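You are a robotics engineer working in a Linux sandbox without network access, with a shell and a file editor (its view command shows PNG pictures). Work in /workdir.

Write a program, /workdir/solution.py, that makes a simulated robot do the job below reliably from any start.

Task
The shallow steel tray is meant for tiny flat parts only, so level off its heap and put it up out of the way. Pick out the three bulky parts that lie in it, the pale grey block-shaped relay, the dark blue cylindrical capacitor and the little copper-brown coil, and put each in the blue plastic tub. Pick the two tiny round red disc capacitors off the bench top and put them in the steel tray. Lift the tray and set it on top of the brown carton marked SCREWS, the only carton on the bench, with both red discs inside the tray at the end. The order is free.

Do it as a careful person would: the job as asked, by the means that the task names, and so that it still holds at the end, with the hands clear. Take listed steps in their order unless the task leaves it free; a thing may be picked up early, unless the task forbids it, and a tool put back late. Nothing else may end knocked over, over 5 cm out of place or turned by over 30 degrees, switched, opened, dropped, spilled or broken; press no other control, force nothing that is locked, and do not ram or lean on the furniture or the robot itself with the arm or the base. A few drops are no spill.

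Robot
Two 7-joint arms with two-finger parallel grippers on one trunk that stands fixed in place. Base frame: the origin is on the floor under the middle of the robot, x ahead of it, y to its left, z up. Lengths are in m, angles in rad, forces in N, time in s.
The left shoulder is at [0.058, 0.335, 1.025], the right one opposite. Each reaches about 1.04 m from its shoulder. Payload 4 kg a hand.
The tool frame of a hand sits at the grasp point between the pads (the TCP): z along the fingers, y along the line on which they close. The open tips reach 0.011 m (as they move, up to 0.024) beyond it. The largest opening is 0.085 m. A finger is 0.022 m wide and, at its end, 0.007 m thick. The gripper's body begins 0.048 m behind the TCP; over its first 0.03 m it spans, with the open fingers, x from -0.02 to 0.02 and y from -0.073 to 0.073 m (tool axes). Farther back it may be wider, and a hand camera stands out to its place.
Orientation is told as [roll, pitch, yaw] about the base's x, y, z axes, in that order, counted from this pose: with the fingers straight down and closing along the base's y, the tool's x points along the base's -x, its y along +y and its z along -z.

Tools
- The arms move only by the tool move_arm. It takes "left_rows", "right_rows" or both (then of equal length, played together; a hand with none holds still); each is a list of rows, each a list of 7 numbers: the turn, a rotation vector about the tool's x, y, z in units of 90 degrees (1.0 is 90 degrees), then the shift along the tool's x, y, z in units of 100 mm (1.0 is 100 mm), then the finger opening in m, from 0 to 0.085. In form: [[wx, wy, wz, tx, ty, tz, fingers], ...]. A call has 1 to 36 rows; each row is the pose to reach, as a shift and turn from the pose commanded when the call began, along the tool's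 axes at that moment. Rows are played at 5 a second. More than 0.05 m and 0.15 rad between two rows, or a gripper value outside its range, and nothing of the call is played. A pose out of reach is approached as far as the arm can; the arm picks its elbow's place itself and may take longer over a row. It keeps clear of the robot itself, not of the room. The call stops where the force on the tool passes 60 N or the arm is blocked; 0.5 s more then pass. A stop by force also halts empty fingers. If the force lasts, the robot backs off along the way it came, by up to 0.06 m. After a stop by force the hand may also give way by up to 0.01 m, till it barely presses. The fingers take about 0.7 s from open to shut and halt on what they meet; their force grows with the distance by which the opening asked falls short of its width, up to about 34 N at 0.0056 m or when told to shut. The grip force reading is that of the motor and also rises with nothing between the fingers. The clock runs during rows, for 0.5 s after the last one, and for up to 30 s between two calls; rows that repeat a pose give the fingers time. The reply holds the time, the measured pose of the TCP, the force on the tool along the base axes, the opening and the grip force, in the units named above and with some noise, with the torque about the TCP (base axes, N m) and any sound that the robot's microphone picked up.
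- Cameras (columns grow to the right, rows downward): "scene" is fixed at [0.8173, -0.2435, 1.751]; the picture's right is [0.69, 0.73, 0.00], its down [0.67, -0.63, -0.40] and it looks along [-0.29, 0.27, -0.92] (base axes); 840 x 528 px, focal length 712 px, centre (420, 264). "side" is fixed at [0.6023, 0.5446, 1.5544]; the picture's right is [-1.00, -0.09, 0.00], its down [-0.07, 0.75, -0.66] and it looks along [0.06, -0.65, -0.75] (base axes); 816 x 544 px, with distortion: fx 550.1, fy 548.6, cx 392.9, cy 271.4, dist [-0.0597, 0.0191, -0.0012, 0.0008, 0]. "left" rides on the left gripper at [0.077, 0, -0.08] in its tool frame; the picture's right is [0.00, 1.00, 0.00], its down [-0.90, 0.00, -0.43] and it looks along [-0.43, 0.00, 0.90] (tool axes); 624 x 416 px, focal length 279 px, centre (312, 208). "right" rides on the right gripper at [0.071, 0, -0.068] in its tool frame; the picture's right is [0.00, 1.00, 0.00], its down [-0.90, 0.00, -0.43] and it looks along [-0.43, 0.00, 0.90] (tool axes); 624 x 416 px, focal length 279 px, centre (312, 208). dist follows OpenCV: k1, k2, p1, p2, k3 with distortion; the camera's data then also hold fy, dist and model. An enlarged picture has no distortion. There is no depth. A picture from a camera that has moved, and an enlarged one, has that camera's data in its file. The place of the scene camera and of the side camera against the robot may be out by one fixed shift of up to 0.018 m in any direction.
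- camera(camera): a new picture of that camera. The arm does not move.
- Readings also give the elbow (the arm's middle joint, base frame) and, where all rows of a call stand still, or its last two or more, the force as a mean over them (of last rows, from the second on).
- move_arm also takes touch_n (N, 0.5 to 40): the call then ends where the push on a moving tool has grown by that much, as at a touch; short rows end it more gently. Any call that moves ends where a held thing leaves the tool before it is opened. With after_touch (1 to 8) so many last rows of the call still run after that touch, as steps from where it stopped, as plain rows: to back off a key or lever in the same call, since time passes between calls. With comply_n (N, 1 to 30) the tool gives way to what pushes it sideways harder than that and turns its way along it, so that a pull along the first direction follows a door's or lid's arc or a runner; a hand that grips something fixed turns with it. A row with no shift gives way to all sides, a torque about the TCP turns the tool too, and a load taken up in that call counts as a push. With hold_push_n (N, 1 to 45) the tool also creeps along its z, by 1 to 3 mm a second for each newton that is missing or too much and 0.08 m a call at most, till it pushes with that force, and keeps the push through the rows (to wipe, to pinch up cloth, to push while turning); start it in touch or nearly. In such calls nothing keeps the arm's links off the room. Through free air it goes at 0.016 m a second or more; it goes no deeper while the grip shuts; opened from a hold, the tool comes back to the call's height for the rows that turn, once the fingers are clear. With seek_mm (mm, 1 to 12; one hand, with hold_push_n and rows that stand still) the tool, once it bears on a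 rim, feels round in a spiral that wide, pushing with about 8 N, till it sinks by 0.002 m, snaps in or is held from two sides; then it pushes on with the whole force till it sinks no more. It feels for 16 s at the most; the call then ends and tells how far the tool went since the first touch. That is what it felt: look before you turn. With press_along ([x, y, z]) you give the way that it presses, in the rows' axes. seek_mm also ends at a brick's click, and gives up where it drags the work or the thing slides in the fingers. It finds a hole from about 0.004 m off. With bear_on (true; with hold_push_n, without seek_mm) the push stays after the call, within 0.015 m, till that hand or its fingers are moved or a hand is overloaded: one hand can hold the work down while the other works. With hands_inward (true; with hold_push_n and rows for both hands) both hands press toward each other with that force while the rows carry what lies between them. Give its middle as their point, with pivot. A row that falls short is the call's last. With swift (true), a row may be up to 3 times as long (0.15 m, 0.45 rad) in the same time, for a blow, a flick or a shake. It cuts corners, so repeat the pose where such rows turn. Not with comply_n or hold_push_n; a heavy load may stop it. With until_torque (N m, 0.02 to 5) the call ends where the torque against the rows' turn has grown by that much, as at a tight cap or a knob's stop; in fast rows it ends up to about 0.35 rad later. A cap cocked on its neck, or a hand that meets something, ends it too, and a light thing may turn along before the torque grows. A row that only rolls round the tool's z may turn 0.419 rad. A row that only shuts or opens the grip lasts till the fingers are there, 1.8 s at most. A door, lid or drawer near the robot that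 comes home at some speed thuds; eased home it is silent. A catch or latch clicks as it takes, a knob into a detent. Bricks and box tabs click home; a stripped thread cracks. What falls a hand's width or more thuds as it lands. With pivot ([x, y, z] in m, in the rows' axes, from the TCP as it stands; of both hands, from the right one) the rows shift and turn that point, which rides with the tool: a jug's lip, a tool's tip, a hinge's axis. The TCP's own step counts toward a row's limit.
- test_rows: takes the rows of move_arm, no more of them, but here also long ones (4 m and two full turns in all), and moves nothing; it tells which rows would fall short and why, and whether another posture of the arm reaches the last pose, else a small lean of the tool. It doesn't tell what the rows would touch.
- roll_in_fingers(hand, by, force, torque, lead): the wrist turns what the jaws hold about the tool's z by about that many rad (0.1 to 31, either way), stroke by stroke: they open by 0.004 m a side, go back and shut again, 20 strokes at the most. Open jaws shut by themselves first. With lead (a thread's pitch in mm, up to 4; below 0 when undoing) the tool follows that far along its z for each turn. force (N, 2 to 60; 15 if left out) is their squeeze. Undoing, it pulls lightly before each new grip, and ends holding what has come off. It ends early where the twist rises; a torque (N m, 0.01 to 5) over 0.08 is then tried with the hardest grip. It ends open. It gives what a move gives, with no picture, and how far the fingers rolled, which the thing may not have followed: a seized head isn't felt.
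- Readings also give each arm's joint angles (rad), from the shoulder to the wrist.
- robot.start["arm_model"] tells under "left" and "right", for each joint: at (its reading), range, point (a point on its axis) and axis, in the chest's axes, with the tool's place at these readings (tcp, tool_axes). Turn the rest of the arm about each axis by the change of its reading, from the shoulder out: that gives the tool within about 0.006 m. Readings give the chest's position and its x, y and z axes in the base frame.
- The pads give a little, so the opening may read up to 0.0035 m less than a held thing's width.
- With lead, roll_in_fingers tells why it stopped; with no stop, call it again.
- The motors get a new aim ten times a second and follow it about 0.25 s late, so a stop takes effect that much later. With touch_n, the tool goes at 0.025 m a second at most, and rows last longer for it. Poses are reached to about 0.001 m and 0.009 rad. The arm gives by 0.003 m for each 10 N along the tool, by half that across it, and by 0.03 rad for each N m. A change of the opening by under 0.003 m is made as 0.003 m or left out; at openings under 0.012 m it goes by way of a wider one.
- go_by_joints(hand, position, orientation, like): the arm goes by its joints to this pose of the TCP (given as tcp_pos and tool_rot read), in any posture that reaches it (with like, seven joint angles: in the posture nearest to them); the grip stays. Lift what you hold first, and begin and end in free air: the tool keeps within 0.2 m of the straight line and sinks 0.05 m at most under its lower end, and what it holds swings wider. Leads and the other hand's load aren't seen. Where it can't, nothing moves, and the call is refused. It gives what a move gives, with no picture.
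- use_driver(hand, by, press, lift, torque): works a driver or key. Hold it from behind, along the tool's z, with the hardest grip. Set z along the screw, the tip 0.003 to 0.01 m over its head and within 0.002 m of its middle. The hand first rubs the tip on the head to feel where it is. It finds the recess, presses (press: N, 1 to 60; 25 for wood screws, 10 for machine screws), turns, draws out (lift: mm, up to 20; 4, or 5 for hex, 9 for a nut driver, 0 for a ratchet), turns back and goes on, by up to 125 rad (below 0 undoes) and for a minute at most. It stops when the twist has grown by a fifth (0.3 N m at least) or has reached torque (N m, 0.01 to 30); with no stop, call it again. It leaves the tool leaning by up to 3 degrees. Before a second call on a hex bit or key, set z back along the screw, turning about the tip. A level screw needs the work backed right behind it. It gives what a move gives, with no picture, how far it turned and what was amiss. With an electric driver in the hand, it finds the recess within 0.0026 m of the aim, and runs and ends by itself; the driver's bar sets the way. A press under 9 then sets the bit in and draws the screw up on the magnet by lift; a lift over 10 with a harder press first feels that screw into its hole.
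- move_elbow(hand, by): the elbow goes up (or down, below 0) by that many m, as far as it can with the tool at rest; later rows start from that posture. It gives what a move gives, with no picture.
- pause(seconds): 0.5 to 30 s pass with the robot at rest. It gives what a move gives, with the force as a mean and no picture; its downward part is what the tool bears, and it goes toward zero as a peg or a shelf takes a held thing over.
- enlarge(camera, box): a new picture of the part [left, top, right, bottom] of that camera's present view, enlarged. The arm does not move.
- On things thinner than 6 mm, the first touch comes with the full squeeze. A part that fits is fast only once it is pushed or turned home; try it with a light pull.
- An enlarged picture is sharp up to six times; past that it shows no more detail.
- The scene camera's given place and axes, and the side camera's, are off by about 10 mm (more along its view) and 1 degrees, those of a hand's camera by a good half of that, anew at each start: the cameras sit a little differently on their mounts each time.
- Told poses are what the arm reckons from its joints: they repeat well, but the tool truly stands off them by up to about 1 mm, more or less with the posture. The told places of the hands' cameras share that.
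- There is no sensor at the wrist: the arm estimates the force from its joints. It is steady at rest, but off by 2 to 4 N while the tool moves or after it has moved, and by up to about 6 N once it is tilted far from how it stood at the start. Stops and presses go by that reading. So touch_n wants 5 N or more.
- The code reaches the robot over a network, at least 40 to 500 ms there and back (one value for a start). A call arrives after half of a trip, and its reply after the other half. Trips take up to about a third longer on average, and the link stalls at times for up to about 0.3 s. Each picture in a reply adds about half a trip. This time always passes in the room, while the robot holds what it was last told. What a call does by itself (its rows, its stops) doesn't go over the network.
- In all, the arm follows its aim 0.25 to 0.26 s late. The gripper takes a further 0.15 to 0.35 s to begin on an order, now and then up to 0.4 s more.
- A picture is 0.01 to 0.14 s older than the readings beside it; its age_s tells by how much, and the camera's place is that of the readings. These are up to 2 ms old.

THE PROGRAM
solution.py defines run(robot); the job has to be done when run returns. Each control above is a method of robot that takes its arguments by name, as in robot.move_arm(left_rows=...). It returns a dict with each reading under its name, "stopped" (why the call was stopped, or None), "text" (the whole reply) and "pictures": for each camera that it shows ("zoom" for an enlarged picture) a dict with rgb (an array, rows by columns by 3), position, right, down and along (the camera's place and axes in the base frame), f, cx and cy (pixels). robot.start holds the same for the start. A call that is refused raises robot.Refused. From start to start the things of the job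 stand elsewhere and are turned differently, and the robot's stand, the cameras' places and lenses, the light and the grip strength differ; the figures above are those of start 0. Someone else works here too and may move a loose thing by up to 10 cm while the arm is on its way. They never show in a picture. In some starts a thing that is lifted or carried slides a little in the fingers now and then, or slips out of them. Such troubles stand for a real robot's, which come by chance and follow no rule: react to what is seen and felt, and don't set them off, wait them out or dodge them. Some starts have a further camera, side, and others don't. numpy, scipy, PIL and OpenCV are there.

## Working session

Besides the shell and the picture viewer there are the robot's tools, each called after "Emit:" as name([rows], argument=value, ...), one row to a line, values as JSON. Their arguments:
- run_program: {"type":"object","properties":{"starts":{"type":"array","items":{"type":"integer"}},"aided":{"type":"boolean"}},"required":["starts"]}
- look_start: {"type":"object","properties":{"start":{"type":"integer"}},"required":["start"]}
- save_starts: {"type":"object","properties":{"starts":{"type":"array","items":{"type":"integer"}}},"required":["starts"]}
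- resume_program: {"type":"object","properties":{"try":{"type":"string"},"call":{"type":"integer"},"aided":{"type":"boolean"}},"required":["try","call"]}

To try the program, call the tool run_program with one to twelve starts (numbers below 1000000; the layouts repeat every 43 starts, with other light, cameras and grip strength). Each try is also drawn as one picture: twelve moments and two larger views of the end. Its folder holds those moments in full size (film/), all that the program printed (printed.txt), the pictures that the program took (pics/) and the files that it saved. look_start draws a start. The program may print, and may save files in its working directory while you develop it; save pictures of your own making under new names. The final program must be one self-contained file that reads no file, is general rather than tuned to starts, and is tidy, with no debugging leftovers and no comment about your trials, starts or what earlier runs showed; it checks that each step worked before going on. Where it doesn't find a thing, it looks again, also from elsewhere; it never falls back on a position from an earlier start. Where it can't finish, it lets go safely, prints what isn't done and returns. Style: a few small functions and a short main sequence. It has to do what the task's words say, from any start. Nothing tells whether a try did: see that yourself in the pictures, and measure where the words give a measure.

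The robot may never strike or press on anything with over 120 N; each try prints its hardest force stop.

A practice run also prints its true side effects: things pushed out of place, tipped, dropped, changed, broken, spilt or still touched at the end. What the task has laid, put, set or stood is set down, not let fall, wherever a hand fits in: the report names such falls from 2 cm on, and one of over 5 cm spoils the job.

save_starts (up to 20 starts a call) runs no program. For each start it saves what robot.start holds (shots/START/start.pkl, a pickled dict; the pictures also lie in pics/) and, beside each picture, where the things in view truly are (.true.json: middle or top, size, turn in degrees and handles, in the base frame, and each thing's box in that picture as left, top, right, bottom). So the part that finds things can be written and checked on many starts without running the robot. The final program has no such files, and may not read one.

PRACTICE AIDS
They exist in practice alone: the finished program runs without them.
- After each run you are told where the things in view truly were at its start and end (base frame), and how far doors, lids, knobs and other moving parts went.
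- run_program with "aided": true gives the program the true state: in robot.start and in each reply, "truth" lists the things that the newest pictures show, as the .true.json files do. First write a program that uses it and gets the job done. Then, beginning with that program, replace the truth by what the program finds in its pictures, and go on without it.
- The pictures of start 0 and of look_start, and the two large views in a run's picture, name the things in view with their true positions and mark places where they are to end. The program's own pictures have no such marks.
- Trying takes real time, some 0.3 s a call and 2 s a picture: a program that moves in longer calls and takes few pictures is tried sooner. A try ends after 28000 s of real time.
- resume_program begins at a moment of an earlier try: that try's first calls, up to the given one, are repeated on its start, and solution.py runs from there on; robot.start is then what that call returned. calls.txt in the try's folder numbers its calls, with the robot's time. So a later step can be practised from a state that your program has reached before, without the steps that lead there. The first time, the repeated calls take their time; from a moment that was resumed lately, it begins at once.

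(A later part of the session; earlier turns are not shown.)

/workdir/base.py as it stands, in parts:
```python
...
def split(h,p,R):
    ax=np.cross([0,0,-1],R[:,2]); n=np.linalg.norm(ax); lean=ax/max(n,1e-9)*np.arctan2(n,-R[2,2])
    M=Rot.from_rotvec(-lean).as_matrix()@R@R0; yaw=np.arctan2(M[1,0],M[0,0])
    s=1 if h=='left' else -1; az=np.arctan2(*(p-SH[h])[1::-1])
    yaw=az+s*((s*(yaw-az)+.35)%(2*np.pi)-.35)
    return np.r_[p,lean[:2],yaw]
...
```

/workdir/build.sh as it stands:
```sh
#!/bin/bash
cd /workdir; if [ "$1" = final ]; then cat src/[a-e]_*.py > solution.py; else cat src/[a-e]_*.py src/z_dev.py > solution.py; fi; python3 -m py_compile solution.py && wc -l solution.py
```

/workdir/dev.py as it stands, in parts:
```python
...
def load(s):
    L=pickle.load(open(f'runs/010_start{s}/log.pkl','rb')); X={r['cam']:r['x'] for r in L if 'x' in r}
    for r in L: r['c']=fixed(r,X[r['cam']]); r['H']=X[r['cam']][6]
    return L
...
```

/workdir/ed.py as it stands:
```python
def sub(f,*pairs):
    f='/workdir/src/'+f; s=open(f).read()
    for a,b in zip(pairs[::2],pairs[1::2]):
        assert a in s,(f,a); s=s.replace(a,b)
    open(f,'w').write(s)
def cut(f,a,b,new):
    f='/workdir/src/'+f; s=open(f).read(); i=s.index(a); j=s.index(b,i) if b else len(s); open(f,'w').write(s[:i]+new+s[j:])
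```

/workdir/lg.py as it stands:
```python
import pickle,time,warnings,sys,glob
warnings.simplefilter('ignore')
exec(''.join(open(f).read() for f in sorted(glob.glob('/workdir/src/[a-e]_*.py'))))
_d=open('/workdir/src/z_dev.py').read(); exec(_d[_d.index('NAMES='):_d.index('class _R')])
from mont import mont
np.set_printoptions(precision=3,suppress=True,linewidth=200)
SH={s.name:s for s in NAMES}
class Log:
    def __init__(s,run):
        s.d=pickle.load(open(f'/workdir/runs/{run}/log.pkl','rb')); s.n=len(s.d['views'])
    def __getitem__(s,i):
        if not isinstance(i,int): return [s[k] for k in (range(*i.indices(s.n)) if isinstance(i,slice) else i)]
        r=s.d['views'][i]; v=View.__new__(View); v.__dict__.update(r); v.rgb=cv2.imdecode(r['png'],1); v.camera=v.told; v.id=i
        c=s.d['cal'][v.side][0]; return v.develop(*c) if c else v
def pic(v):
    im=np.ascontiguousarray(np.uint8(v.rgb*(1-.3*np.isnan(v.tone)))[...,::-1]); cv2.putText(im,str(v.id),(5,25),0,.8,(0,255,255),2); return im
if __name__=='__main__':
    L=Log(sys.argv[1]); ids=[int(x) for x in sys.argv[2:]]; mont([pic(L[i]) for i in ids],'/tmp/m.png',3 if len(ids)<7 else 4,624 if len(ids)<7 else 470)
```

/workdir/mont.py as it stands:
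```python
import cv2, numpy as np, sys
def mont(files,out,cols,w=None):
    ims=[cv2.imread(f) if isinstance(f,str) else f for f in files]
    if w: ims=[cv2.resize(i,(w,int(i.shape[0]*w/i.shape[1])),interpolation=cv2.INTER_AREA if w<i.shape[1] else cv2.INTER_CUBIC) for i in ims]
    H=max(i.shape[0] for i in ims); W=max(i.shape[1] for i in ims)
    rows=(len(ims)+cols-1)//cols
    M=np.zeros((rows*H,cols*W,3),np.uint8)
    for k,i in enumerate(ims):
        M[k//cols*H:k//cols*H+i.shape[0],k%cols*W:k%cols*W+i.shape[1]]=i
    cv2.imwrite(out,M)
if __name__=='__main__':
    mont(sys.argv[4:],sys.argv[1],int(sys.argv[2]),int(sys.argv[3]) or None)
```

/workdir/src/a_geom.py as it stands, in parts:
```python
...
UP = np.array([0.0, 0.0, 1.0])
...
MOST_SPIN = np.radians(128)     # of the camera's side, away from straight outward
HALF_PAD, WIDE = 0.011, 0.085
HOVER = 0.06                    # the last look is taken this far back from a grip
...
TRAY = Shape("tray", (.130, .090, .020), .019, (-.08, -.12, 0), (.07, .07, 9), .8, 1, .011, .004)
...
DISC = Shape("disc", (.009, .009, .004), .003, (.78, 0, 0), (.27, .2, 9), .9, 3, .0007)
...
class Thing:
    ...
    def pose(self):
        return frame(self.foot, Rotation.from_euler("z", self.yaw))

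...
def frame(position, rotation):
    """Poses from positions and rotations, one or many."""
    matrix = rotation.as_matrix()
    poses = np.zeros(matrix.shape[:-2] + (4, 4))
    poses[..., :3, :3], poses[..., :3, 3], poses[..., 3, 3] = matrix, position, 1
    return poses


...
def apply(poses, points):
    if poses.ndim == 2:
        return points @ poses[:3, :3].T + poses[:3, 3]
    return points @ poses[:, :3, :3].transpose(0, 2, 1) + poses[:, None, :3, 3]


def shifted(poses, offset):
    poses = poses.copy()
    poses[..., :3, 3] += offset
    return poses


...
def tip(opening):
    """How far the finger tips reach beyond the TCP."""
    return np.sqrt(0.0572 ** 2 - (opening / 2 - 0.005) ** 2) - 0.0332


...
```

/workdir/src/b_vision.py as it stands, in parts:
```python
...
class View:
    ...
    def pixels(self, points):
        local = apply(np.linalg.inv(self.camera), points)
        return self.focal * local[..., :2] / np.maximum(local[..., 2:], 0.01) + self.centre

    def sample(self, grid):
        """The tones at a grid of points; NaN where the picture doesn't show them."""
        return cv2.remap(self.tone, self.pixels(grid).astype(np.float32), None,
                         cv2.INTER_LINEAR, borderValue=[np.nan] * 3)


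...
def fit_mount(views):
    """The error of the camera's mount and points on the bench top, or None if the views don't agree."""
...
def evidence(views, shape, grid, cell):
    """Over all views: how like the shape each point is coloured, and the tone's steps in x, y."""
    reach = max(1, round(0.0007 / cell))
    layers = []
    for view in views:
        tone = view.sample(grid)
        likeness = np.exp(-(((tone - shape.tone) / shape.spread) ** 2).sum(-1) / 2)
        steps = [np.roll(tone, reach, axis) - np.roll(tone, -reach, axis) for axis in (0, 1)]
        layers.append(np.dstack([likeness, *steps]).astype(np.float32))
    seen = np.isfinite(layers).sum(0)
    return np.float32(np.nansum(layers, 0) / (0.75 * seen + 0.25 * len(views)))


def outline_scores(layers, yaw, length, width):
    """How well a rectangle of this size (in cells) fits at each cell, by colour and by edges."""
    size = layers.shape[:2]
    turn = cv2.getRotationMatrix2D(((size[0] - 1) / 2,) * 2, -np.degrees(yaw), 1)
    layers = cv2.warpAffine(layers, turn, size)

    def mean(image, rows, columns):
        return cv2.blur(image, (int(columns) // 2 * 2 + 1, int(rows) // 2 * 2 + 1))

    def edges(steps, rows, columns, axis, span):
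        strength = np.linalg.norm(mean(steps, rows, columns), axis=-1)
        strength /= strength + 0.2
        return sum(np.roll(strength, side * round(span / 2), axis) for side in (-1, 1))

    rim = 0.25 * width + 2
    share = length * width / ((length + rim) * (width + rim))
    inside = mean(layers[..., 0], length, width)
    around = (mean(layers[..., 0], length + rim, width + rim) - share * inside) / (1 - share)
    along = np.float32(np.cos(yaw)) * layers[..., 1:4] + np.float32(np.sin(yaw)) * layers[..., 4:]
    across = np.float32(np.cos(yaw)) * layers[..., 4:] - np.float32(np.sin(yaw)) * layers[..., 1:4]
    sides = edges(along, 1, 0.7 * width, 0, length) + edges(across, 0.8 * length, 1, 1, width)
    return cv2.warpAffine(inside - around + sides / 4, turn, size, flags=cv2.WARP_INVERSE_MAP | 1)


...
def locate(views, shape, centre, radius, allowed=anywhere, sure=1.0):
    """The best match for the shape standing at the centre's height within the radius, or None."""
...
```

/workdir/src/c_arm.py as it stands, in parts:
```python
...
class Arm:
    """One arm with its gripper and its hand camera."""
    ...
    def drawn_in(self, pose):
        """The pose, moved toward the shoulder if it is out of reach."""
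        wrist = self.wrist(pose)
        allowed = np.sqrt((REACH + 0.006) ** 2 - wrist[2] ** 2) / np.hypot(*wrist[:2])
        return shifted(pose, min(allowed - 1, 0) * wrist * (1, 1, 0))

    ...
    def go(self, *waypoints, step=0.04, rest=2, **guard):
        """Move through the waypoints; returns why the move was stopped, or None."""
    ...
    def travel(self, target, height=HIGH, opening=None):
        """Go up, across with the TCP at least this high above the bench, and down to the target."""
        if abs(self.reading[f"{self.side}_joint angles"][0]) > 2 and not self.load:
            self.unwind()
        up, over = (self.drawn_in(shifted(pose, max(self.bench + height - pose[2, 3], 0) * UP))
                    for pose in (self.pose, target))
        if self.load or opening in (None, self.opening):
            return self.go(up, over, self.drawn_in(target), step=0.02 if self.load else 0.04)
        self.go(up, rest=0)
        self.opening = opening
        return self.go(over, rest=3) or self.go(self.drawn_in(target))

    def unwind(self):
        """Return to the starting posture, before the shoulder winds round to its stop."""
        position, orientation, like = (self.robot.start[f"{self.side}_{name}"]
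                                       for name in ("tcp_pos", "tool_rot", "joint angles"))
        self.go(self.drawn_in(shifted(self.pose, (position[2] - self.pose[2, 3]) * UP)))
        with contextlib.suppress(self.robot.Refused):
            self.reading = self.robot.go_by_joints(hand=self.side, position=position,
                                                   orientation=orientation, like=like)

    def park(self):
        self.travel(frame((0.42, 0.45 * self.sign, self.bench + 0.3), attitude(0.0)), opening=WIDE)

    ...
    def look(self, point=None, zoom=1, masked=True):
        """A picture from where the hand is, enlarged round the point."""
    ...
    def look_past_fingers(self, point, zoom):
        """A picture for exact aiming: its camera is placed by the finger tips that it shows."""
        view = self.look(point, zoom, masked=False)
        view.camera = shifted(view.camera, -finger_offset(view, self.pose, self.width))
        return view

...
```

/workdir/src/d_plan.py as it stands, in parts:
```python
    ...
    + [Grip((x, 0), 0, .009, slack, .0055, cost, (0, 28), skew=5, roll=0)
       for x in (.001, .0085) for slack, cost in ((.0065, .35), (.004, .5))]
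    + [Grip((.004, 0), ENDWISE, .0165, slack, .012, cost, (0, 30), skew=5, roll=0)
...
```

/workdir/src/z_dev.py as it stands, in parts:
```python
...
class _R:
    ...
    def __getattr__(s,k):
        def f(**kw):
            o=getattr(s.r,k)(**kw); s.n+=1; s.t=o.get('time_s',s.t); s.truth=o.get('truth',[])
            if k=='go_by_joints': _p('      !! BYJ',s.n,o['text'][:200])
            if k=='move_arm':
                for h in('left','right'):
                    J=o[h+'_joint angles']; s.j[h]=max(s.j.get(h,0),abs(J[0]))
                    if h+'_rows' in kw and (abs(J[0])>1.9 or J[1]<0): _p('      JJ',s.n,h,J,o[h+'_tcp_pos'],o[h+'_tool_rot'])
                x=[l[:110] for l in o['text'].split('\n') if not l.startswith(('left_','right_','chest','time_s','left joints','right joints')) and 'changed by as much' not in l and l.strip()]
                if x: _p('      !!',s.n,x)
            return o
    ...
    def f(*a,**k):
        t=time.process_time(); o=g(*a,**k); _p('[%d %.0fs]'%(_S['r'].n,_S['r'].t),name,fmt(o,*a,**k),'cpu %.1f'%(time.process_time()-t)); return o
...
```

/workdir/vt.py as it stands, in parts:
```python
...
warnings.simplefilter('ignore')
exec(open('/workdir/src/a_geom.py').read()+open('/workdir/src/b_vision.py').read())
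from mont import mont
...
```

```bash
cd /workdir; python - <<'E'
import pickle,glob,numpy as np
np.set_printoptions(precision=2,suppress=True,linewidth=200)
D={int(f.split('/')[1]):pickle.load(open(f,'rb')) for f in glob.glob('shots/*/start.pkl')}
for h in('left','right'):
    J=np.array([D[k][h+'_joint angles'] for k in sorted(D)]); P=np.array([D[k][h+'_tcp_pos'] for k in sorted(D)]);R=np.array([D[k][h+'_tool_rot'] for k in sorted(D)])
    print(h,len(J),'med',np.median(J,0),'min',J.min(0),'max',J.max(0),P.min(0),P.max(0),R.min(0),R.max(0))
    for k,j in zip(sorted(D),J):
        if abs(j-np.median(J,0)).max()>1.3: print('  ',k,j,D[k][h+'_elbow'])
E
grep -B1 "MOVED\|confirm disc \[-2.5" runs/025_start{47,27,59}/dev.txt | cut -c1-150
```

```text
left 60 med [-0.09  0.34 -0.61  1.43  0.2   1.44  2.55] min [-0.7  -0.86 -1.35  1.21 -0.41  1.25 -2.77] max [2.4  0.75 1.51 1.6  0.86 1.76 2.83] [0.41 0.1  1.01] [0.53 0.33 1.12] [-0. -0. -0.] [0. 0. 0.]
   18 [ 2.35 -0.72  1.51  1.6   0.72  1.58  2.3 ] [0.2602, 0.5181, 1.3441]
   39 [ 0.59  0.5   0.96  1.43 -0.41  1.43 -2.77] [0.2341, 0.2221, 1.392]
   45 [ 2.4  -0.74  1.41  1.46  0.75  1.76  2.28] [0.2741, 0.5121, 1.339]
   59 [ 2.39 -0.86  1.48  1.49  0.86  1.69  2.33] [0.2979, 0.5369, 1.3039]
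right 60 med [-0.2   0.35 -0.82  1.44  0.26  1.47  2.49] min [-0.76  0.23 -1.5   1.29  0.15  1.33  2.34] max [ 0.25  0.68 -0.42  1.61  0.68  1.6   2.62] [ 0.4  -0.29  1.01] [ 0.52 -0.1   1.12] [-0. -0. -0.] [0.   0.   0.01]
runs/025_start47/dev.txt-    v59+1 r0.02    disc 1.20 @(0.672 0.358 0.759 -180) err(4.0 -4.0 -83)
runs/025_start47/dev.txt:[180 295s] confirm disc MOVED 1.23 1.20 cpu 0.1
--
runs/025_start47/dev.txt-    v63+1 r0.02    disc 1.18 @(0.672 0.358 0.759 -180) err(4.0 -3.7 -83)
runs/025_start47/dev.txt:[192 311s] confirm disc MOVED 1.22 1.18 cpu 0.1
--
runs/025_start47/dev.txt-    v121+1 r0.02    disc 1.13 @(0.699 0.312 0.759 -180) err(-1.9 3.5 81)
runs/025_start47/dev.txt:[356 554s] confirm disc [-2.5  2.8] 1.10 1.13 cpu 0.1
--
runs/025_start27/dev.txt-    v68+1 r0.02    disc 1.21 @(0.776 0.357 0.760 -180) err(-4.3 -6.4 -76)
runs/025_start27/dev.txt:[211 338s] confirm disc MOVED 1.29 1.21 cpu 0.1
--
runs/025_start59/dev.txt-    v58+1 r0.02    disc 1.35 @(0.820 0.336 0.760 -180) err(4.4 -3.2 -90)
runs/025_start59/dev.txt:[204 528s] confirm disc MOVED 1.41 1.35 cpu 0.1
--
runs/025_start59/dev.txt-    v62+1 r0.02    disc 1.15 @(0.811 0.335 0.760 -180) err(-5.4 -3.7 -90)
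runs/025_start59/dev.txt:[223 600s] confirm disc MOVED 1.18 1.15 cpu 0.1
--
runs/025_start59/dev.txt-    v70+1 r0.02    disc 1.41 @(0.816 0.344 0.760 -180) err(-0.6 -0.2 -87)
runs/025_start59/dev.txt:[271 760s] confirm disc MOVED 1.49 1.41 cpu 0.1
--
runs/025_start59/dev.txt-    v78+1 r0.02    disc 1.38 @(0.816 0.344 0.760 -180) err(-0.3 -0.2 -87)
runs/025_start59/dev.txt:[318 921s] confirm disc MOVED 1.42 1.38 cpu 0.1
--
runs/025_start59/dev.txt-    v82+1 r0.02    disc 1.32 @(0.811 0.359 0.760 -180) err(-5.0 -3.0 -62)
runs/025_start59/dev.txt:[337 993s] confirm disc MOVED 1.37 1.32 cpu 0.1
--
runs/025_start59/dev.txt-    v86+1 r0.02    disc 1.36 @(0.820 0.343 0.760 -180) err(3.9 -1.4 -87)
runs/025_start59/dev.txt:[357 1063s] confirm disc MOVED 1.41 1.36 cpu 0.1
--
runs/025_start59/dev.txt-      !! 383 ['left hand out of reach, approached as far as the arm can: row 24 (row 24: joint 1 at its end (1 is at the shou
runs/025_start59/dev.txt:[384 1153s] confirm tray MOVED 0.00 0.19 cpu 0.1
--
runs/025_start59/dev.txt-    v118+1 r0.02    disc 1.35 @(0.747 0.193 0.760 -180) err(3.6 -4.3 -10)
runs/025_start59/dev.txt:[499 1570s] confirm disc MOVED 1.39 1.35 cpu 0.1
```

```bash
cd /workdir && cat > fo.py <<'E'
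from lg import *
import os
def hovers(run):
    L=Log(run); out=[]
    for ids,name,c,rad,sure,foot,yaw,score in L.d['locate']:
        if name=='disc' and len(ids)==1 and rad==.02: out.append((L,ids[0],c,foot))
    return out
def toolof(L,v):
    st=pickle.load(open('shots/0/start.pkl','rb')); return None
import re
def info(run):
    # tool pose from the head pose and the mount of that start
    k=int(run.split('start')[1])
    return k
if __name__=='__main__':
    ims=[]
    for a in sys.argv[1:]:
        run,i=a.split(':'); L=Log(run); v=L[int(i)]
        ims.append(pic(v))
    mont(ims,'/tmp/m.png',3,624)
E
python fo.py 025_start47:59 025_start47:121 025_start27:68 025_start59:58 025_start59:62 025_start27:72; cat fid8.py
```

```text
from fid2 import *
def finger_offset(view, tool, opening):
    """How far from their reckoned place the picture shows the grey faces of the two finger tips."""
    edges = np.sqrt(np.linalg.norm(np.gradient(blur(tones(view.rgb), 1.5), axis=(0, 1)), axis=(0, 3)))
    shifts = block((-0.003, -0.003, 0), (0.003, 0.003, 0), 0.0001) @ tool[:3, :3].T

    def strength(*corners):
        points = block(*corners, 0.0007) + (HALF_PAD, opening / 2, tip(opening) - 0.003)
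        points = apply(tool, np.vstack([points, points * (1, -1, 1)])) + shifts[:, None]
        return cv2.remap(edges, np.float32(view.pixels(points)), None, cv2.INTER_LINEAR).mean(1)

    sides = sum(strength((0, y, -.001), (0, y, -.006)) for y in (.0018, .0067))
    end, face = strength((0, .0005, 0), (0, .006, 0)), strength((0, .003, -.001), (0, .0055, -.005))
    sc=sides + 2 * end - 3 * face
    return shifts[sc.argmax()]
if __name__=='__main__':
  ims=[]
  for r,side,L,vs in surveys():
    if side!='left': continue
    ids=[i[0] for i,name,c,rad,*_ in L.d['locate'] if name=='disc' and len(i)==1 and L.d['views'][i[0]]['side']=='left'][:3]
    s=r
    for i in ids:
        v=L[i]; T,w=tool(v); o=finger_offset(v,T,w); s+=' %s'%((o@T[:3,:3])[:2]*1000).round(1)
        v.camera=shifted(v.camera,-o)
        y,z=np.meshgrid(np.arange(-.022,.022,.0001),tip(w)+np.arange(.003,-.012,-.0001))
        im=cv2.remap(v.rgb[...,::-1].copy(),v.pixels(apply(T,np.stack([.011+0*y,y,z],-1))).astype(np.float32),None,cv2.INTER_LINEAR)
        for q in(w/2+.0018,w/2+.0067):
            for sg in(-1,1): cv2.drawMarker(im,(int(220+sg*q/.0001),60),(0,255,0),cv2.MARKER_CROSS,14,1)
        ims.append(im)
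    print(s)
  mont(ims[:48],'/tmp/m.png',4,440)
```

View /tmp/m.png

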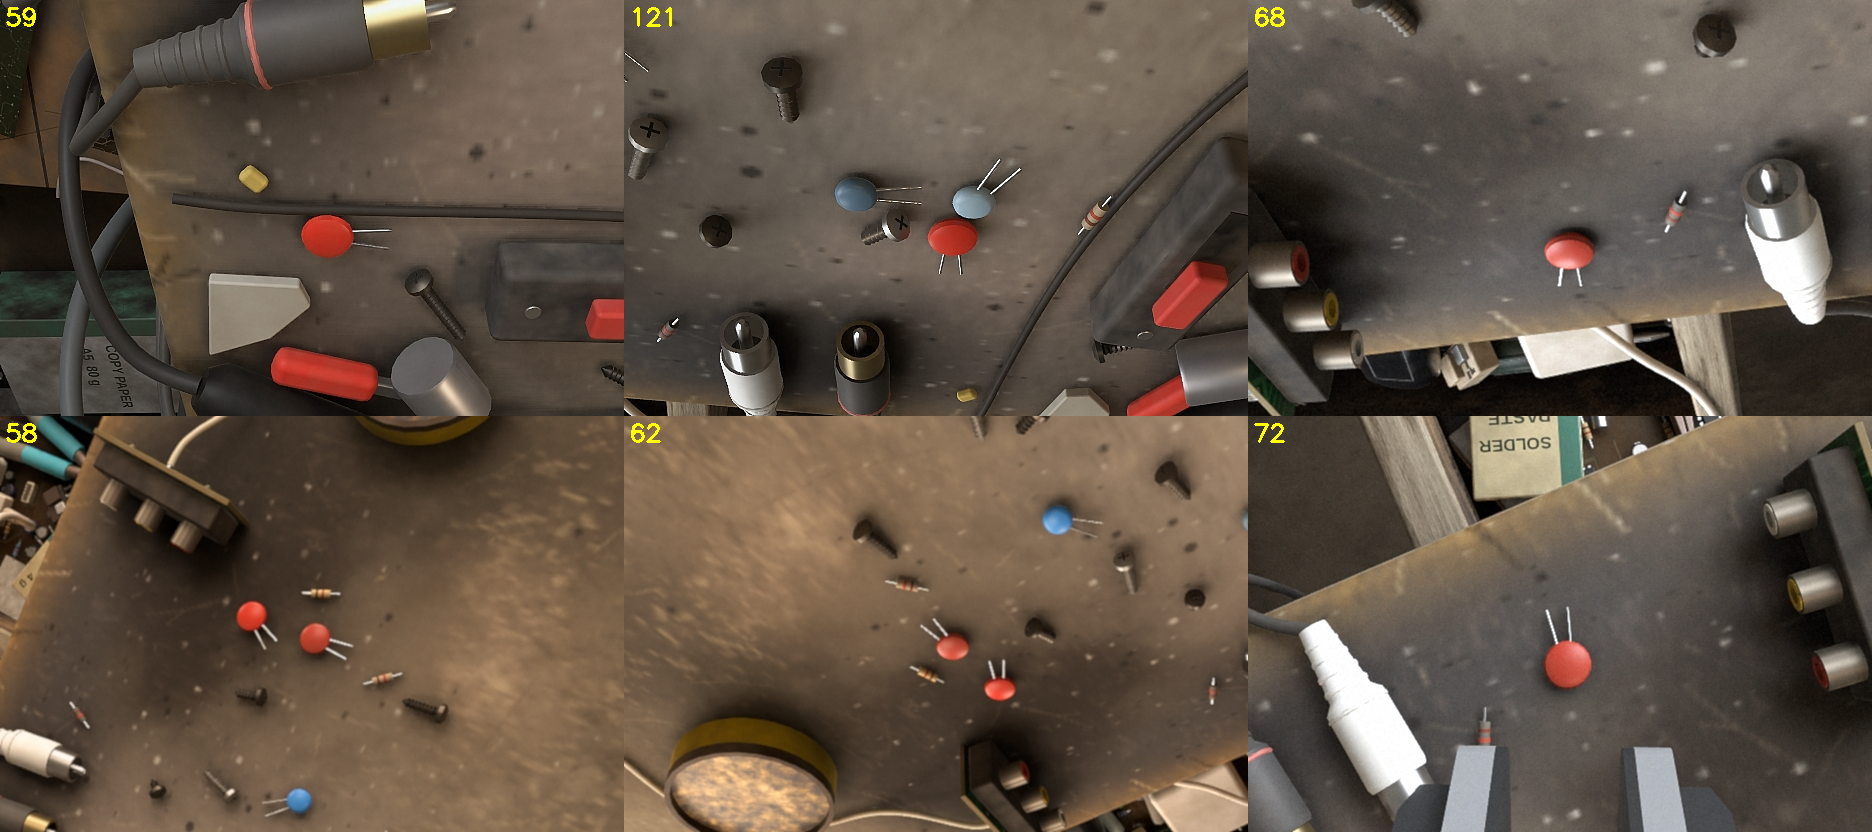

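```bash
cd /workdir && python - <<'E'
from lg import *
for run,i in (('025_start47',59),('025_start47',121),('025_start27',68),('025_start27',72)):
    L=Log(run); v=L[i]; c=[x for x in L.d['locate'] if x[0]==[i]][0][2]
    st=pickle.load(open('shots/%s/start.pkl'%run.split('start')[1],'rb'))
    class R: start=st
    a=Arm(R,'left'); T=v.head@np.linalg.inv(a.mount)
    print(a.mount[:3,3],apply(np.linalg.inv(T),c),v.pixels(c),v.pixels(apply(T,np.array([.011,.01,.024]))),v.focal,v.centre)
E
```

```text
[ 0.077 -0.001 -0.08 ] [ 0.026 -0.005  0.078] [321.941 225.114] [424.472 446.34 ] 837.0 [338.5 324.5]
[ 0.077 -0.001 -0.08 ] [0.017 0.    0.08 ] [326.388 228.289] [401.991 411.328] 837.0 [311.5 288.5]
[ 0.076 -0.    -0.08 ] [ 0.013 -0.001  0.083] [322.765 243.588] [397.133 425.455] 835.0 [314.5 271.8]
[ 0.076 -0.    -0.08 ] [-0.013  0.001  0.083] [317.685 247.878] [384.322 320.267] 837.0 [311.5 162.5]
```

```bash
cd /workdir && python - <<'E'
from ed import *
cut('c_arm.py','    def unwind(self):','    def park(self):','''    def unwind(self):
        """Go back to the starting pose in the usual posture, where the shoulder is far from its stops."""
        position, orientation = (self.robot.start[f"{self.side}_{name}"] for name in ("tcp_pos", "tool_rot"))
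        self.go(self.drawn_in(shifted(self.pose, (position[2] - self.pose[2, 3]) * UP)))
        with contextlib.suppress(self.robot.Refused):
            self.reading = self.robot.go_by_joints(hand=self.side, position=position,
                                                   orientation=orientation, like=USUAL_POSTURE)

''')
sub('a_geom.py','HALF_PAD, WIDE =','USUAL_POSTURE = [0, 0.4, -0.6, 1.4, 0.2, 1.4, 2.5]\nHALF_PAD, WIDE =')
sub('c_arm.py','''        view = self.look(point, zoom, masked=False)
''','''        tips = apply(self.pose, np.array([HALF_PAD, 0, tip(self.width)]))
        view = self.look((point + tips) / 2, zoom, masked=False)
''')
sub('d_plan.py','(.001, .0085)','(.001, .008)')
cut('b_vision.py','    layers = []\n    for view in views:','\n\ndef outline_scores','''    total = seen = 0
    for view in views:
        tone = view.sample(grid)
        likeness = np.exp(-(((tone - shape.tone) / shape.spread) ** 2).sum(-1) / 2)
        steps = [np.roll(tone, reach, axis) - np.roll(tone, -reach, axis) for axis in (0, 1)]
        layers = np.dstack([np.float32(likeness), *steps])
        total, seen = total + np.nan_to_num(layers), seen + np.uint8(np.isfinite(layers))
    return total / (np.float32(0.75) * seen + 0.25 * len(views))
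''')
E
cat > /tmp/t.py <<'E'


def run(robot):
    a=Arm(robot,'left'); p=lambda t:print(t,np.round(a.reading['left_joint angles'],2),a.reading['left_tcp_pos'],a.reading['left_elbow'],a.reading['time_s'])
    p('start'); a.unwind(); p('unwound'); a.park(); p('park')
E
cat src/[a-d]_*.py /tmp/t.py > solution.py
cat > /tmp/m.py <<'E'
from lg import *
import resource,tracemalloc
L=Log('025_start3'); vs=L[0:6]; print(resource.getrusage(0).ru_maxrss//1024)
tracemalloc.start()
for f in (lambda:fit_mount(vs),lambda:locate(vs,DISC,np.array([.75,.15,.76]),.42),lambda:locate(vs,TRAY,np.array([.75,.15,.76]),.42)):
    tracemalloc.reset_peak(); t=time.time(); f(); print(tracemalloc.get_traced_memory()[1]>>20,resource.getrusage(0).ru_maxrss//1024,time.time()-t)
E
PYTHONPATH=. python /tmp/m.py
```

```text
Traceback (most recent call last):
  File "/tmp/m.py", line 1, in <module>
    from lg import *
  File "/workdir/lg.py", line 3, in <module>
    exec(''.join(open(f).read() for f in sorted(glob.glob('/workdir/src/[a-e]_*.py'))))
    ~~~~^^^^^^^^^^^^^^^^^^^^^^^^^^^^^^^^^^^^^^^^^^^^^^^^^^^^^^^^^^^^^^^^^^^^^^^^^^^^^^^
  File "<string>", line 11, in <module>
ModuleNotFoundError: No module named 'cv2'
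```

Emit:
run_program(starts=[59,18], aided=true)

```text
start 59: the program ran to its end; ended at 16 s after 3 calls; force stops 0; side effects: none; picture: runs/026_start59/film.png
truly, at the start (base frame, m): relay middle [0.72, -0.01, 0.775], turned 180.0 degrees; blue parts tub middle [0.6, -0.125, 0.78], turned 180.0 degrees; capacitor middle [0.642, -0.006, 0.771], turned -90.0 degrees; choke coil middle [0.684, -0.012, 0.77], turned 180.0 degrees; disc capacitor middle [0.816, 0.335, 0.762], turned -90.0 degrees; parts tray middle [0.68, -0.01, 0.77], turned 175.0 degrees; disc capacitor middle [0.798, 0.404, 0.762], turned 100.0 degrees; spares box middle [0.6, -0.286, 0.805], turned 174.0 degrees; black plug adapter middle [0.514, 0.401, 0.812], turned -120.0 degrees; far socket switch middle [0.523, 0.345, 0.798], turned to -10.0 degrees (shut -10.0, open 10.0); middle socket switch middle [0.546, 0.383, 0.798], turned to -10.0 degrees (shut -10.0, open 10.0); orange iron plug middle [0.54, 0.434, 0.808], turned -120.0 degrees; near socket switch middle [0.567, 0.419, 0.798], turned to -10.0 degrees (shut -10.0, open 10.0); extension board middle [0.529, 0.392, 0.778], turned -120.0 degrees; heat sink middle [0.574, 0.284, 0.775], turned -130.0 degrees; soldering iron middle [0.571, 0.349, 0.773], turned -123.0 degrees
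truly, at the end (base frame, m): relay middle [0.72, -0.01, 0.775], turned 180.0 degrees; blue parts tub middle [0.6, -0.125, 0.78], turned 180.0 degrees; capacitor middle [0.642, -0.006, 0.771], turned -90.0 degrees; choke coil middle [0.684, -0.012, 0.77], turned 180.0 degrees; disc capacitor middle [0.816, 0.335, 0.762], turned -90.0 degrees; parts tray middle [0.68, -0.01, 0.77], turned 175.0 degrees; disc capacitor middle [0.798, 0.404, 0.762], turned 100.0 degrees; spares box middle [0.6, -0.286, 0.805], turned 174.0 degrees; black plug adapter middle [0.514, 0.401, 0.812], turned -120.0 degrees; orange iron plug middle [0.54, 0.434, 0.808], turned -120.0 degrees; middle socket switch middle [0.546, 0.383, 0.798], turned to -10.0 degrees (shut -10.0, open 10.0); far socket switch middle [0.523, 0.345, 0.798], turned to -10.0 degrees (shut -10.0, open 10.0); near socket switch middle [0.567, 0.419, 0.798], turned to -10.0 degrees (shut -10.0, open 10.0); extension board middle [0.529, 0.392, 0.778], turned -120.0 degrees; soldering iron middle [0.571, 0.349, 0.773], turned -123.0 degrees; silver capacitor middle [0.629, 0.388, 0.767], turned -150.0 degrees
truly, parts that move: far socket switch turns from -10 (shut) to 10 (open) degrees: -10 at the start, -10 to -10 on the way, -10 at the end; middle socket switch turns from -10 (shut) to 10 (open) degrees: -10 at the start, -10 to -10 on the way, -10 at the end; near socket switch turns from -10 (shut) to 10 (open) degrees: -10 at the start, -10 to -10 on the way, -10 at the end
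start [ 2.39 -0.86  1.48  1.49  0.86  1.69  2.33] [0.5077, 0.3062, 1.0369] [0.2979, 0.5369, 1.3039] 0.0
unwound [-0.31  0.4  -0.55  1.45  0.21  1.35  2.9 ] [0.5081, 0.3062, 1.0371] [0.2111, 0.3861, 1.414] 9.0
park [-0.28  0.17  0.05  1.62 -0.01  1.35  0.34] [0.4202, 0.4503, 1.0595] [0.128, 0.3559, 1.439] 15.8

start 18: the program ran to its end; ended at 16 s after 3 calls; force stops 0; side effects: none; picture: runs/026_start18/film.png
truly, at the start (base frame, m): relay middle [0.72, -0.01, 0.775], turned -180.0 degrees; blue parts tub middle [0.562, -0.171, 0.78], turned 116.0 degrees; capacitor middle [0.642, -0.006, 0.771], turned -90.0 degrees; choke coil middle [0.684, -0.012, 0.77], turned -180.0 degrees; disc capacitor middle [0.783, 0.373, 0.762], turned -31.0 degrees; parts tray middle [0.68, -0.01, 0.77], turned 175.0 degrees; disc capacitor middle [0.774, 0.442, 0.762], turned 38.0 degrees; spares box middle [0.795, -0.217, 0.805], turned -105.0 degrees; black plug adapter middle [0.514, 0.401, 0.812], turned -120.0 degrees; far socket switch middle [0.523, 0.345, 0.798], turned to -10.0 degrees (shut -10.0, open 10.0); middle socket switch middle [0.545, 0.383, 0.798], turned to -10.0 degrees (shut -10.0, open 10.0); orange iron plug middle [0.54, 0.434, 0.808], turned -120.0 degrees; extension board middle [0.528, 0.393, 0.778], turned -120.0 degrees; heat sink middle [0.574, 0.284, 0.775], turned -130.0 degrees; near socket switch middle [0.566, 0.419, 0.798], turned to -10.0 degrees (shut -10.0, open 10.0); soldering iron middle [0.571, 0.35, 0.773], turned -123.0 degrees
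truly, at the end (base frame, m): relay middle [0.72, -0.01, 0.775], turned -180.0 degrees; blue parts tub middle [0.562, -0.171, 0.78], turned 116.0 degrees; capacitor middle [0.642, -0.006, 0.771], turned -90.0 degrees; choke coil middle [0.684, -0.012, 0.77], turned -180.0 degrees; disc capacitor middle [0.783, 0.373, 0.762], turned -31.0 degrees; parts tray middle [0.68, -0.01, 0.77], turned 175.0 degrees; disc capacitor middle [0.774, 0.442, 0.762], turned 38.0 degrees; spares box middle [0.795, -0.217, 0.805], turned -105.0 degrees; black plug adapter middle [0.514, 0.401, 0.812], turned -120.0 degrees; orange iron plug middle [0.54, 0.434, 0.808], turned -120.0 degrees; middle socket switch middle [0.545, 0.383, 0.798], turned to -10.0 degrees (shut -10.0, open 10.0); far socket switch middle [0.523, 0.345, 0.798], turned to -10.0 degrees (shut -10.0, open 10.0); near socket switch middle [0.566, 0.419, 0.798], turned to -10.0 degrees (shut -10.0, open 10.0); extension board middle [0.528, 0.393, 0.778], turned -120.0 degrees; soldering iron middle [0.571, 0.35, 0.773], turned -123.0 degrees; silver capacitor middle [0.629, 0.389, 0.767], turned -150.0 degrees
truly, parts that move: far socket switch turns from -10 (shut) to 10 (open) degrees: -10 at the start, -10 to -10 on the way, -10 at the end; middle socket switch turns from -10 (shut) to 10 (open) degrees: -10 at the start, -10 to -10 on the way, -10 at the end; near socket switch turns from -10 (shut) to 10 (open) degrees: -10 at the start, -10 to -10 on the way, -10 at the end
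start [ 2.35 -0.72  1.52  1.6   0.72  1.58  2.3 ] [0.4665, 0.2799, 1.0428] [0.2602, 0.5181, 1.3441] 0.0
unwound [-0.3   0.3  -0.56  1.56  0.16  1.32  2.85] [0.4664, 0.2798, 1.0428] [0.175, 0.372, 1.4269] 8.9
park [-0.31  0.17  0.02  1.63 -0.    1.34  0.33] [0.42, 0.4498, 1.059] [0.127, 0.357, 1.4389] 15.8
```

```bash
cd /workdir && python - <<'E'
from ed import *
sub('c_arm.py','if abs(self.reading[f"{self.side}_joint angles"][0]) > 2 and not self.load:','if self.reading[f"{self.side}_joint angles"][1] < 0 and not self.load:','frame((0.42, 0.45','frame((0.48, 0.45')
sub('z_dev.py',"o['text'][:200])","o['time_s'])")
E
cp /tmp/m.py m1.py; python m1.py; ./build.sh
```

```text
162
8 219 1.3121631145477295
152 347 0.6186261177062988
57 347 1.4137945175170898
1085 solution.py
```

Emit:
run_program(starts=[351,352,353,357,358,361,362,363,365,366,360,349], aided=true)

```text
start 351: the program ran to its end; ended at 710 s after 441 calls; force stops 0; side effects: none; picture: runs/027_start351/film.png
truly, at the start (base frame, m): relay middle [0.72, -0.01, 0.775], turned 180.0 degrees; blue parts tub middle [0.789, -0.252, 0.78], turned -8.0 degrees; capacitor middle [0.642, -0.006, 0.771], turned -90.0 degrees; choke coil middle [0.684, -0.012, 0.77], turned 180.0 degrees; disc capacitor middle [0.807, 0.239, 0.762], turned -168.0 degrees; parts tray middle [0.68, -0.01, 0.77], turned 175.0 degrees; disc capacitor middle [0.807, 0.335, 0.762], turned -99.0 degrees; spares box middle [0.59, -0.234, 0.805], turned 84.0 degrees; far socket switch middle [0.523, 0.345, 0.798], turned to -10.0 degrees (shut -10.0, open 10.0); heat sink middle [0.574, 0.284, 0.775], turned -130.0 degrees; black plug adapter middle [0.514, 0.401, 0.812], turned -120.0 degrees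; iron rest middle [0.565, 0.12, 0.782], turned -92.0 degrees; middle socket switch middle [0.546, 0.383, 0.798], turned to -10.0 degrees (shut -10.0, open 10.0); extension board middle [0.529, 0.392, 0.778], turned -120.0 degrees; orange iron plug middle [0.54, 0.434, 0.808], turned -120.0 degrees; soldering iron middle [0.571, 0.349, 0.773], turned -123.0 degrees
truly, at the end (base frame, m): relay middle [0.814, -0.25, 0.775], turned -118.0 degrees; blue parts tub middle [0.79, -0.252, 0.78], turned -8.0 degrees; capacitor middle [0.778, -0.255, 0.771], turned -127.0 degrees; choke coil middle [0.758, -0.247, 0.77], turned 173.0 degrees; disc capacitor middle [0.565, -0.236, 0.856], turned 73.0 degrees; parts tray middle [0.593, -0.234, 0.86], turned -166.0 degrees; disc capacitor middle [0.596, -0.235, 0.856], turned -1.0 degrees; spares box middle [0.59, -0.234, 0.805], turned 84.0 degrees; black plug adapter middle [0.514, 0.401, 0.812], turned -120.0 degrees; orange iron plug middle [0.54, 0.434, 0.808], turned -120.0 degrees; near socket switch middle [0.567, 0.419, 0.798], turned to -10.0 degrees (shut -10.0, open 10.0); middle socket switch middle [0.546, 0.383, 0.798], turned to -10.0 degrees (shut -10.0, open 10.0); far socket switch middle [0.523, 0.345, 0.798], turned to -10.0 degrees (shut -10.0, open 10.0); extension board middle [0.529, 0.392, 0.778], turned -120.0 degrees; soldering iron middle [0.571, 0.349, 0.773], turned -123.0 degrees; silver capacitor middle [0.629, 0.388, 0.767], turned -150.0 degrees
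truly, parts that move: far socket switch turns from -10 (shut) to 10 (open) degrees: -10 at the start, -10 to -10 on the way, -10 at the end; middle socket switch turns from -10 (shut) to 10 (open) degrees: -10 at the start, -10 to -10 on the way, -10 at the end; near socket switch turns from -10 (shut) to 10 (open) degrees: -10 at the start, -10 to -10 on the way, -10 at the end; sprung battery contact slides from 0 (shut) to 4 (open) mm: -0 at the start, -0 to -0 on the way, -0 at the end; black test button slides from 0 (shut) to 1 (open) mm: -0 at the start, -0 to -0 on the way, -0 at the end; tester switch turns from -10 (shut) to 10 (open) degrees: -10 at the start, -10 to -10 on the way, -10 at the end; mains switch turns from -10 (shut) to 10 (open) degrees: 10 at the start, 10 to 10 on the way, 10 at the end; red slider slides from 0 (shut) to 12 (open) mm: -0 at the start, -0 to -0 on the way, -0 at the end
All done.

start 352: the program ran to its end; ended at 460 s after 293 calls; force stops 0; side effects: none; picture: runs/027_start352/film.png
truly, at the start (base frame, m): relay middle [0.72, -0.06, 0.775], turned 180.0 degrees; blue parts tub middle [0.761, -0.257, 0.78], turned 62.0 degrees; capacitor middle [0.642, -0.056, 0.771], turned -90.0 degrees; choke coil middle [0.684, -0.062, 0.77], turned 180.0 degrees; disc capacitor middle [0.672, 0.041, 0.762], turned -149.0 degrees; parts tray middle [0.68, -0.06, 0.77], turned 175.0 degrees; disc capacitor middle [0.781, 0.333, 0.762], turned 100.0 degrees; spares box middle [0.58, -0.338, 0.805], turned -9.0 degrees; iron rest middle [0.565, 0.07, 0.782], turned -92.0 degrees; far socket switch middle [0.523, 0.295, 0.798], turned to -10.0 degrees (shut -10.0, open 10.0); heat sink middle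 [0.574, 0.234, 0.775], turned -130.0 degrees; black plug adapter middle [0.514, 0.351, 0.812], turned -120.0 degrees; middle socket switch middle [0.545, 0.333, 0.798], turned to -10.0 degrees (shut -10.0, open 10.0); AV line tester middle [0.68, 0.1, 0.777], turned -176.0 degrees; tester switch middle [0.715, 0.112, 0.795], turned to -10.0 degrees (shut -10.0, open 10.0); extension board middle [0.529, 0.342, 0.778], turned -120.0 degrees
truly, at the end (base frame, m): relay middle [0.78, -0.235, 0.775], turned 167.0 degrees; blue parts tub middle [0.761, -0.257, 0.78], turned 62.0 degrees; capacitor middle [0.757, -0.261, 0.771], turned -119.0 degrees; choke coil middle [0.739, -0.287, 0.77], turned -138.0 degrees; disc capacitor middle [0.585, -0.342, 0.856], turned -32.0 degrees; parts tray middle [0.582, -0.339, 0.86], turned -179.0 degrees; disc capacitor middle [0.61, -0.335, 0.856], turned 138.0 degrees; spares box middle [0.58, -0.338, 0.805], turned -9.0 degrees; orange iron plug middle [0.54, 0.384, 0.808], turned -120.0 degrees; black plug adapter middle [0.514, 0.351, 0.812], turned -120.0 degrees; near socket switch middle [0.567, 0.369, 0.798], turned to -10.0 degrees (shut -10.0, open 10.0); middle socket switch middle [0.545, 0.333, 0.798], turned to -10.0 degrees (shut -10.0, open 10.0); extension board middle [0.529, 0.342, 0.778], turned -120.0 degrees; far socket switch middle [0.523, 0.295, 0.798], turned to -10.0 degrees (shut -10.0, open 10.0); soldering iron middle [0.571, 0.299, 0.773], turned -123.0 degrees; insulated spade terminal middle [0.629, 0.361, 0.763], turned -110.0 degrees
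truly, parts that move: far socket switch turns from -10 (shut) to 10 (open) degrees: -10 at the start, -10 to -10 on the way, -10 at the end; middle socket switch turns from -10 (shut) to 10 (open) degrees: -10 at the start, -10 to -10 on the way, -10 at the end; tester switch turns from -10 (shut) to 10 (open) degrees: -10 at the start, -10 to -10 on the way, -10 at the end; near socket switch turns from -10 (shut) to 10 (open) degrees: -10 at the start, -10 to -10 on the way, -10 at the end; sprung battery contact slides from 0 (shut) to 4 (open) mm: -0 at the start, -0 to -0 on the way, -0 at the end; black test button slides from 0 (shut) to 1 (open) mm: -0 at the start, -0 to -0 on the way, -0 at the end; mains switch turns from -10 (shut) to 10 (open) degrees: 10 at the start, 10 to 10 on the way, 10 at the end; red slider slides from 0 (shut) to 12 (open) mm: -0 at the start, -0 to -0 on the way, -0 at the end
All done.

start 353: the program ran to its end; ended at 467 s after 259 calls; force stops 0; side effects: none; picture: runs/027_start353/film.png
truly, at the start (base frame, m): relay middle [0.72, -0.06, 0.775], turned 180.0 degrees; blue parts tub middle [0.6, -0.175, 0.78], turned 180.0 degrees; capacitor middle [0.642, -0.056, 0.771], turned -90.0 degrees; choke coil middle [0.684, -0.062, 0.77], turned 180.0 degrees; disc capacitor middle [0.719, 0.037, 0.762], turned -152.0 degrees; parts tray middle [0.68, -0.06, 0.77], turned 175.0 degrees; disc capacitor middle [0.795, 0.33, 0.762], turned 173.0 degrees; spares box middle [0.808, -0.298, 0.805], turned 95.0 degrees; far socket switch middle [0.523, 0.295, 0.798], turned to -10.0 degrees (shut -10.0, open 10.0); black plug adapter middle [0.514, 0.351, 0.812], turned -120.0 degrees; middle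 socket switch middle [0.545, 0.333, 0.798], turned to -10.0 degrees (shut -10.0, open 10.0); heat sink middle [0.574, 0.234, 0.775], turned -130.0 degrees; orange iron plug middle [0.54, 0.384, 0.808], turned -120.0 degrees; extension board middle [0.529, 0.342, 0.778], turned -120.0 degrees; near socket switch middle [0.567, 0.369, 0.798], turned to -10.0 degrees (shut -10.0, open 10.0); soldering iron middle [0.571, 0.299, 0.773], turned -123.0 degrees
truly, at the end (base frame, m): relay middle [0.626, -0.166, 0.775], turned -110.0 degrees; blue parts tub middle [0.602, -0.175, 0.78], turned 180.0 degrees; capacitor middle [0.594, -0.179, 0.771], turned 153.0 degrees; choke coil middle [0.562, -0.176, 0.77], turned -179.0 degrees; disc capacitor middle [0.872, -0.329, 0.856], turned 73.0 degrees; parts tray middle [0.901, -0.328, 0.86], turned -175.0 degrees; disc capacitor middle [0.9, -0.329, 0.856], turned 150.0 degrees; spares box middle [0.901, -0.328, 0.805], turned 96.0 degrees; orange iron plug middle [0.54, 0.384, 0.808], turned -120.0 degrees; black plug adapter middle [0.514, 0.351, 0.812], turned -120.0 degrees; near socket switch middle [0.567, 0.369, 0.798], turned to -10.0 degrees (shut -10.0, open 10.0); middle socket switch middle [0.545, 0.333, 0.798], turned to -10.0 degrees (shut -10.0, open 10.0); extension board middle [0.529, 0.342, 0.778], turned -120.0 degrees; far socket switch middle [0.523, 0.295, 0.798], turned to -10.0 degrees (shut -10.0, open 10.0); soldering iron middle [0.571, 0.299, 0.773], turned -123.0 degrees; insulated spade terminal middle [0.629, 0.361, 0.763], turned -110.0 degrees
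truly, parts that move: far socket switch turns from -10 (shut) to 10 (open) degrees: -10 at the start, -10 to -10 on the way, -10 at the end; middle socket switch turns from -10 (shut) to 10 (open) degrees: -10 at the start, -10 to -10 on the way, -10 at the end; near socket switch turns from -10 (shut) to 10 (open) degrees: -10 at the start, -10 to -10 on the way, -10 at the end; sprung battery contact slides from 0 (shut) to 4 (open) mm: -0 at the start, -0 to -0 on the way, -0 at the end; black test button slides from 0 (shut) to 1 (open) mm: -0 at the start, -0 to -0 on the way, -0 at the end; tester switch turns from -10 (shut) to 10 (open) degrees: -10 at the start, -10 to -10 on the way, -10 at the end; mains switch turns from -10 (shut) to 10 (open) degrees: 10 at the start, 10 to 10 on the way, 10 at the end; red slider slides from 0 (shut) to 12 (open) mm: -0 at the start, -0 to -0 on the way, -0 at the end
All done.

start 357: the program ran to its end; ended at 461 s after 269 calls; force stops 0; side effects: none; picture: runs/027_start357/film.png
truly, at the start (base frame, m): relay middle [0.72, -0.01, 0.775], turned 180.0 degrees; blue parts tub middle [0.622, -0.142, 0.78], turned 176.0 degrees; capacitor middle [0.642, -0.006, 0.771], turned -90.0 degrees; choke coil middle [0.684, -0.012, 0.77], turned 180.0 degrees; disc capacitor middle [0.678, 0.252, 0.762], turned -79.0 degrees; parts tray middle [0.68, -0.01, 0.77], turned 175.0 degrees; disc capacitor middle [0.795, 0.3, 0.762], turned 65.0 degrees; spares box middle [0.641, -0.289, 0.805], turned -82.0 degrees; far socket switch middle [0.523, 0.345, 0.798], turned to -10.0 degrees (shut -10.0, open 10.0); black plug adapter middle [0.514, 0.401, 0.812], turned -120.0 degrees; middle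 socket switch middle [0.546, 0.383, 0.798], turned to -10.0 degrees (shut -10.0, open 10.0); orange iron plug middle [0.54, 0.434, 0.808], turned -120.0 degrees; heat sink middle [0.574, 0.284, 0.775], turned -130.0 degrees; near socket switch middle [0.567, 0.419, 0.798], turned to -10.0 degrees (shut -10.0, open 10.0); extension board middle [0.529, 0.392, 0.778], turned -120.0 degrees; soldering iron middle [0.571, 0.349, 0.773], turned -123.0 degrees
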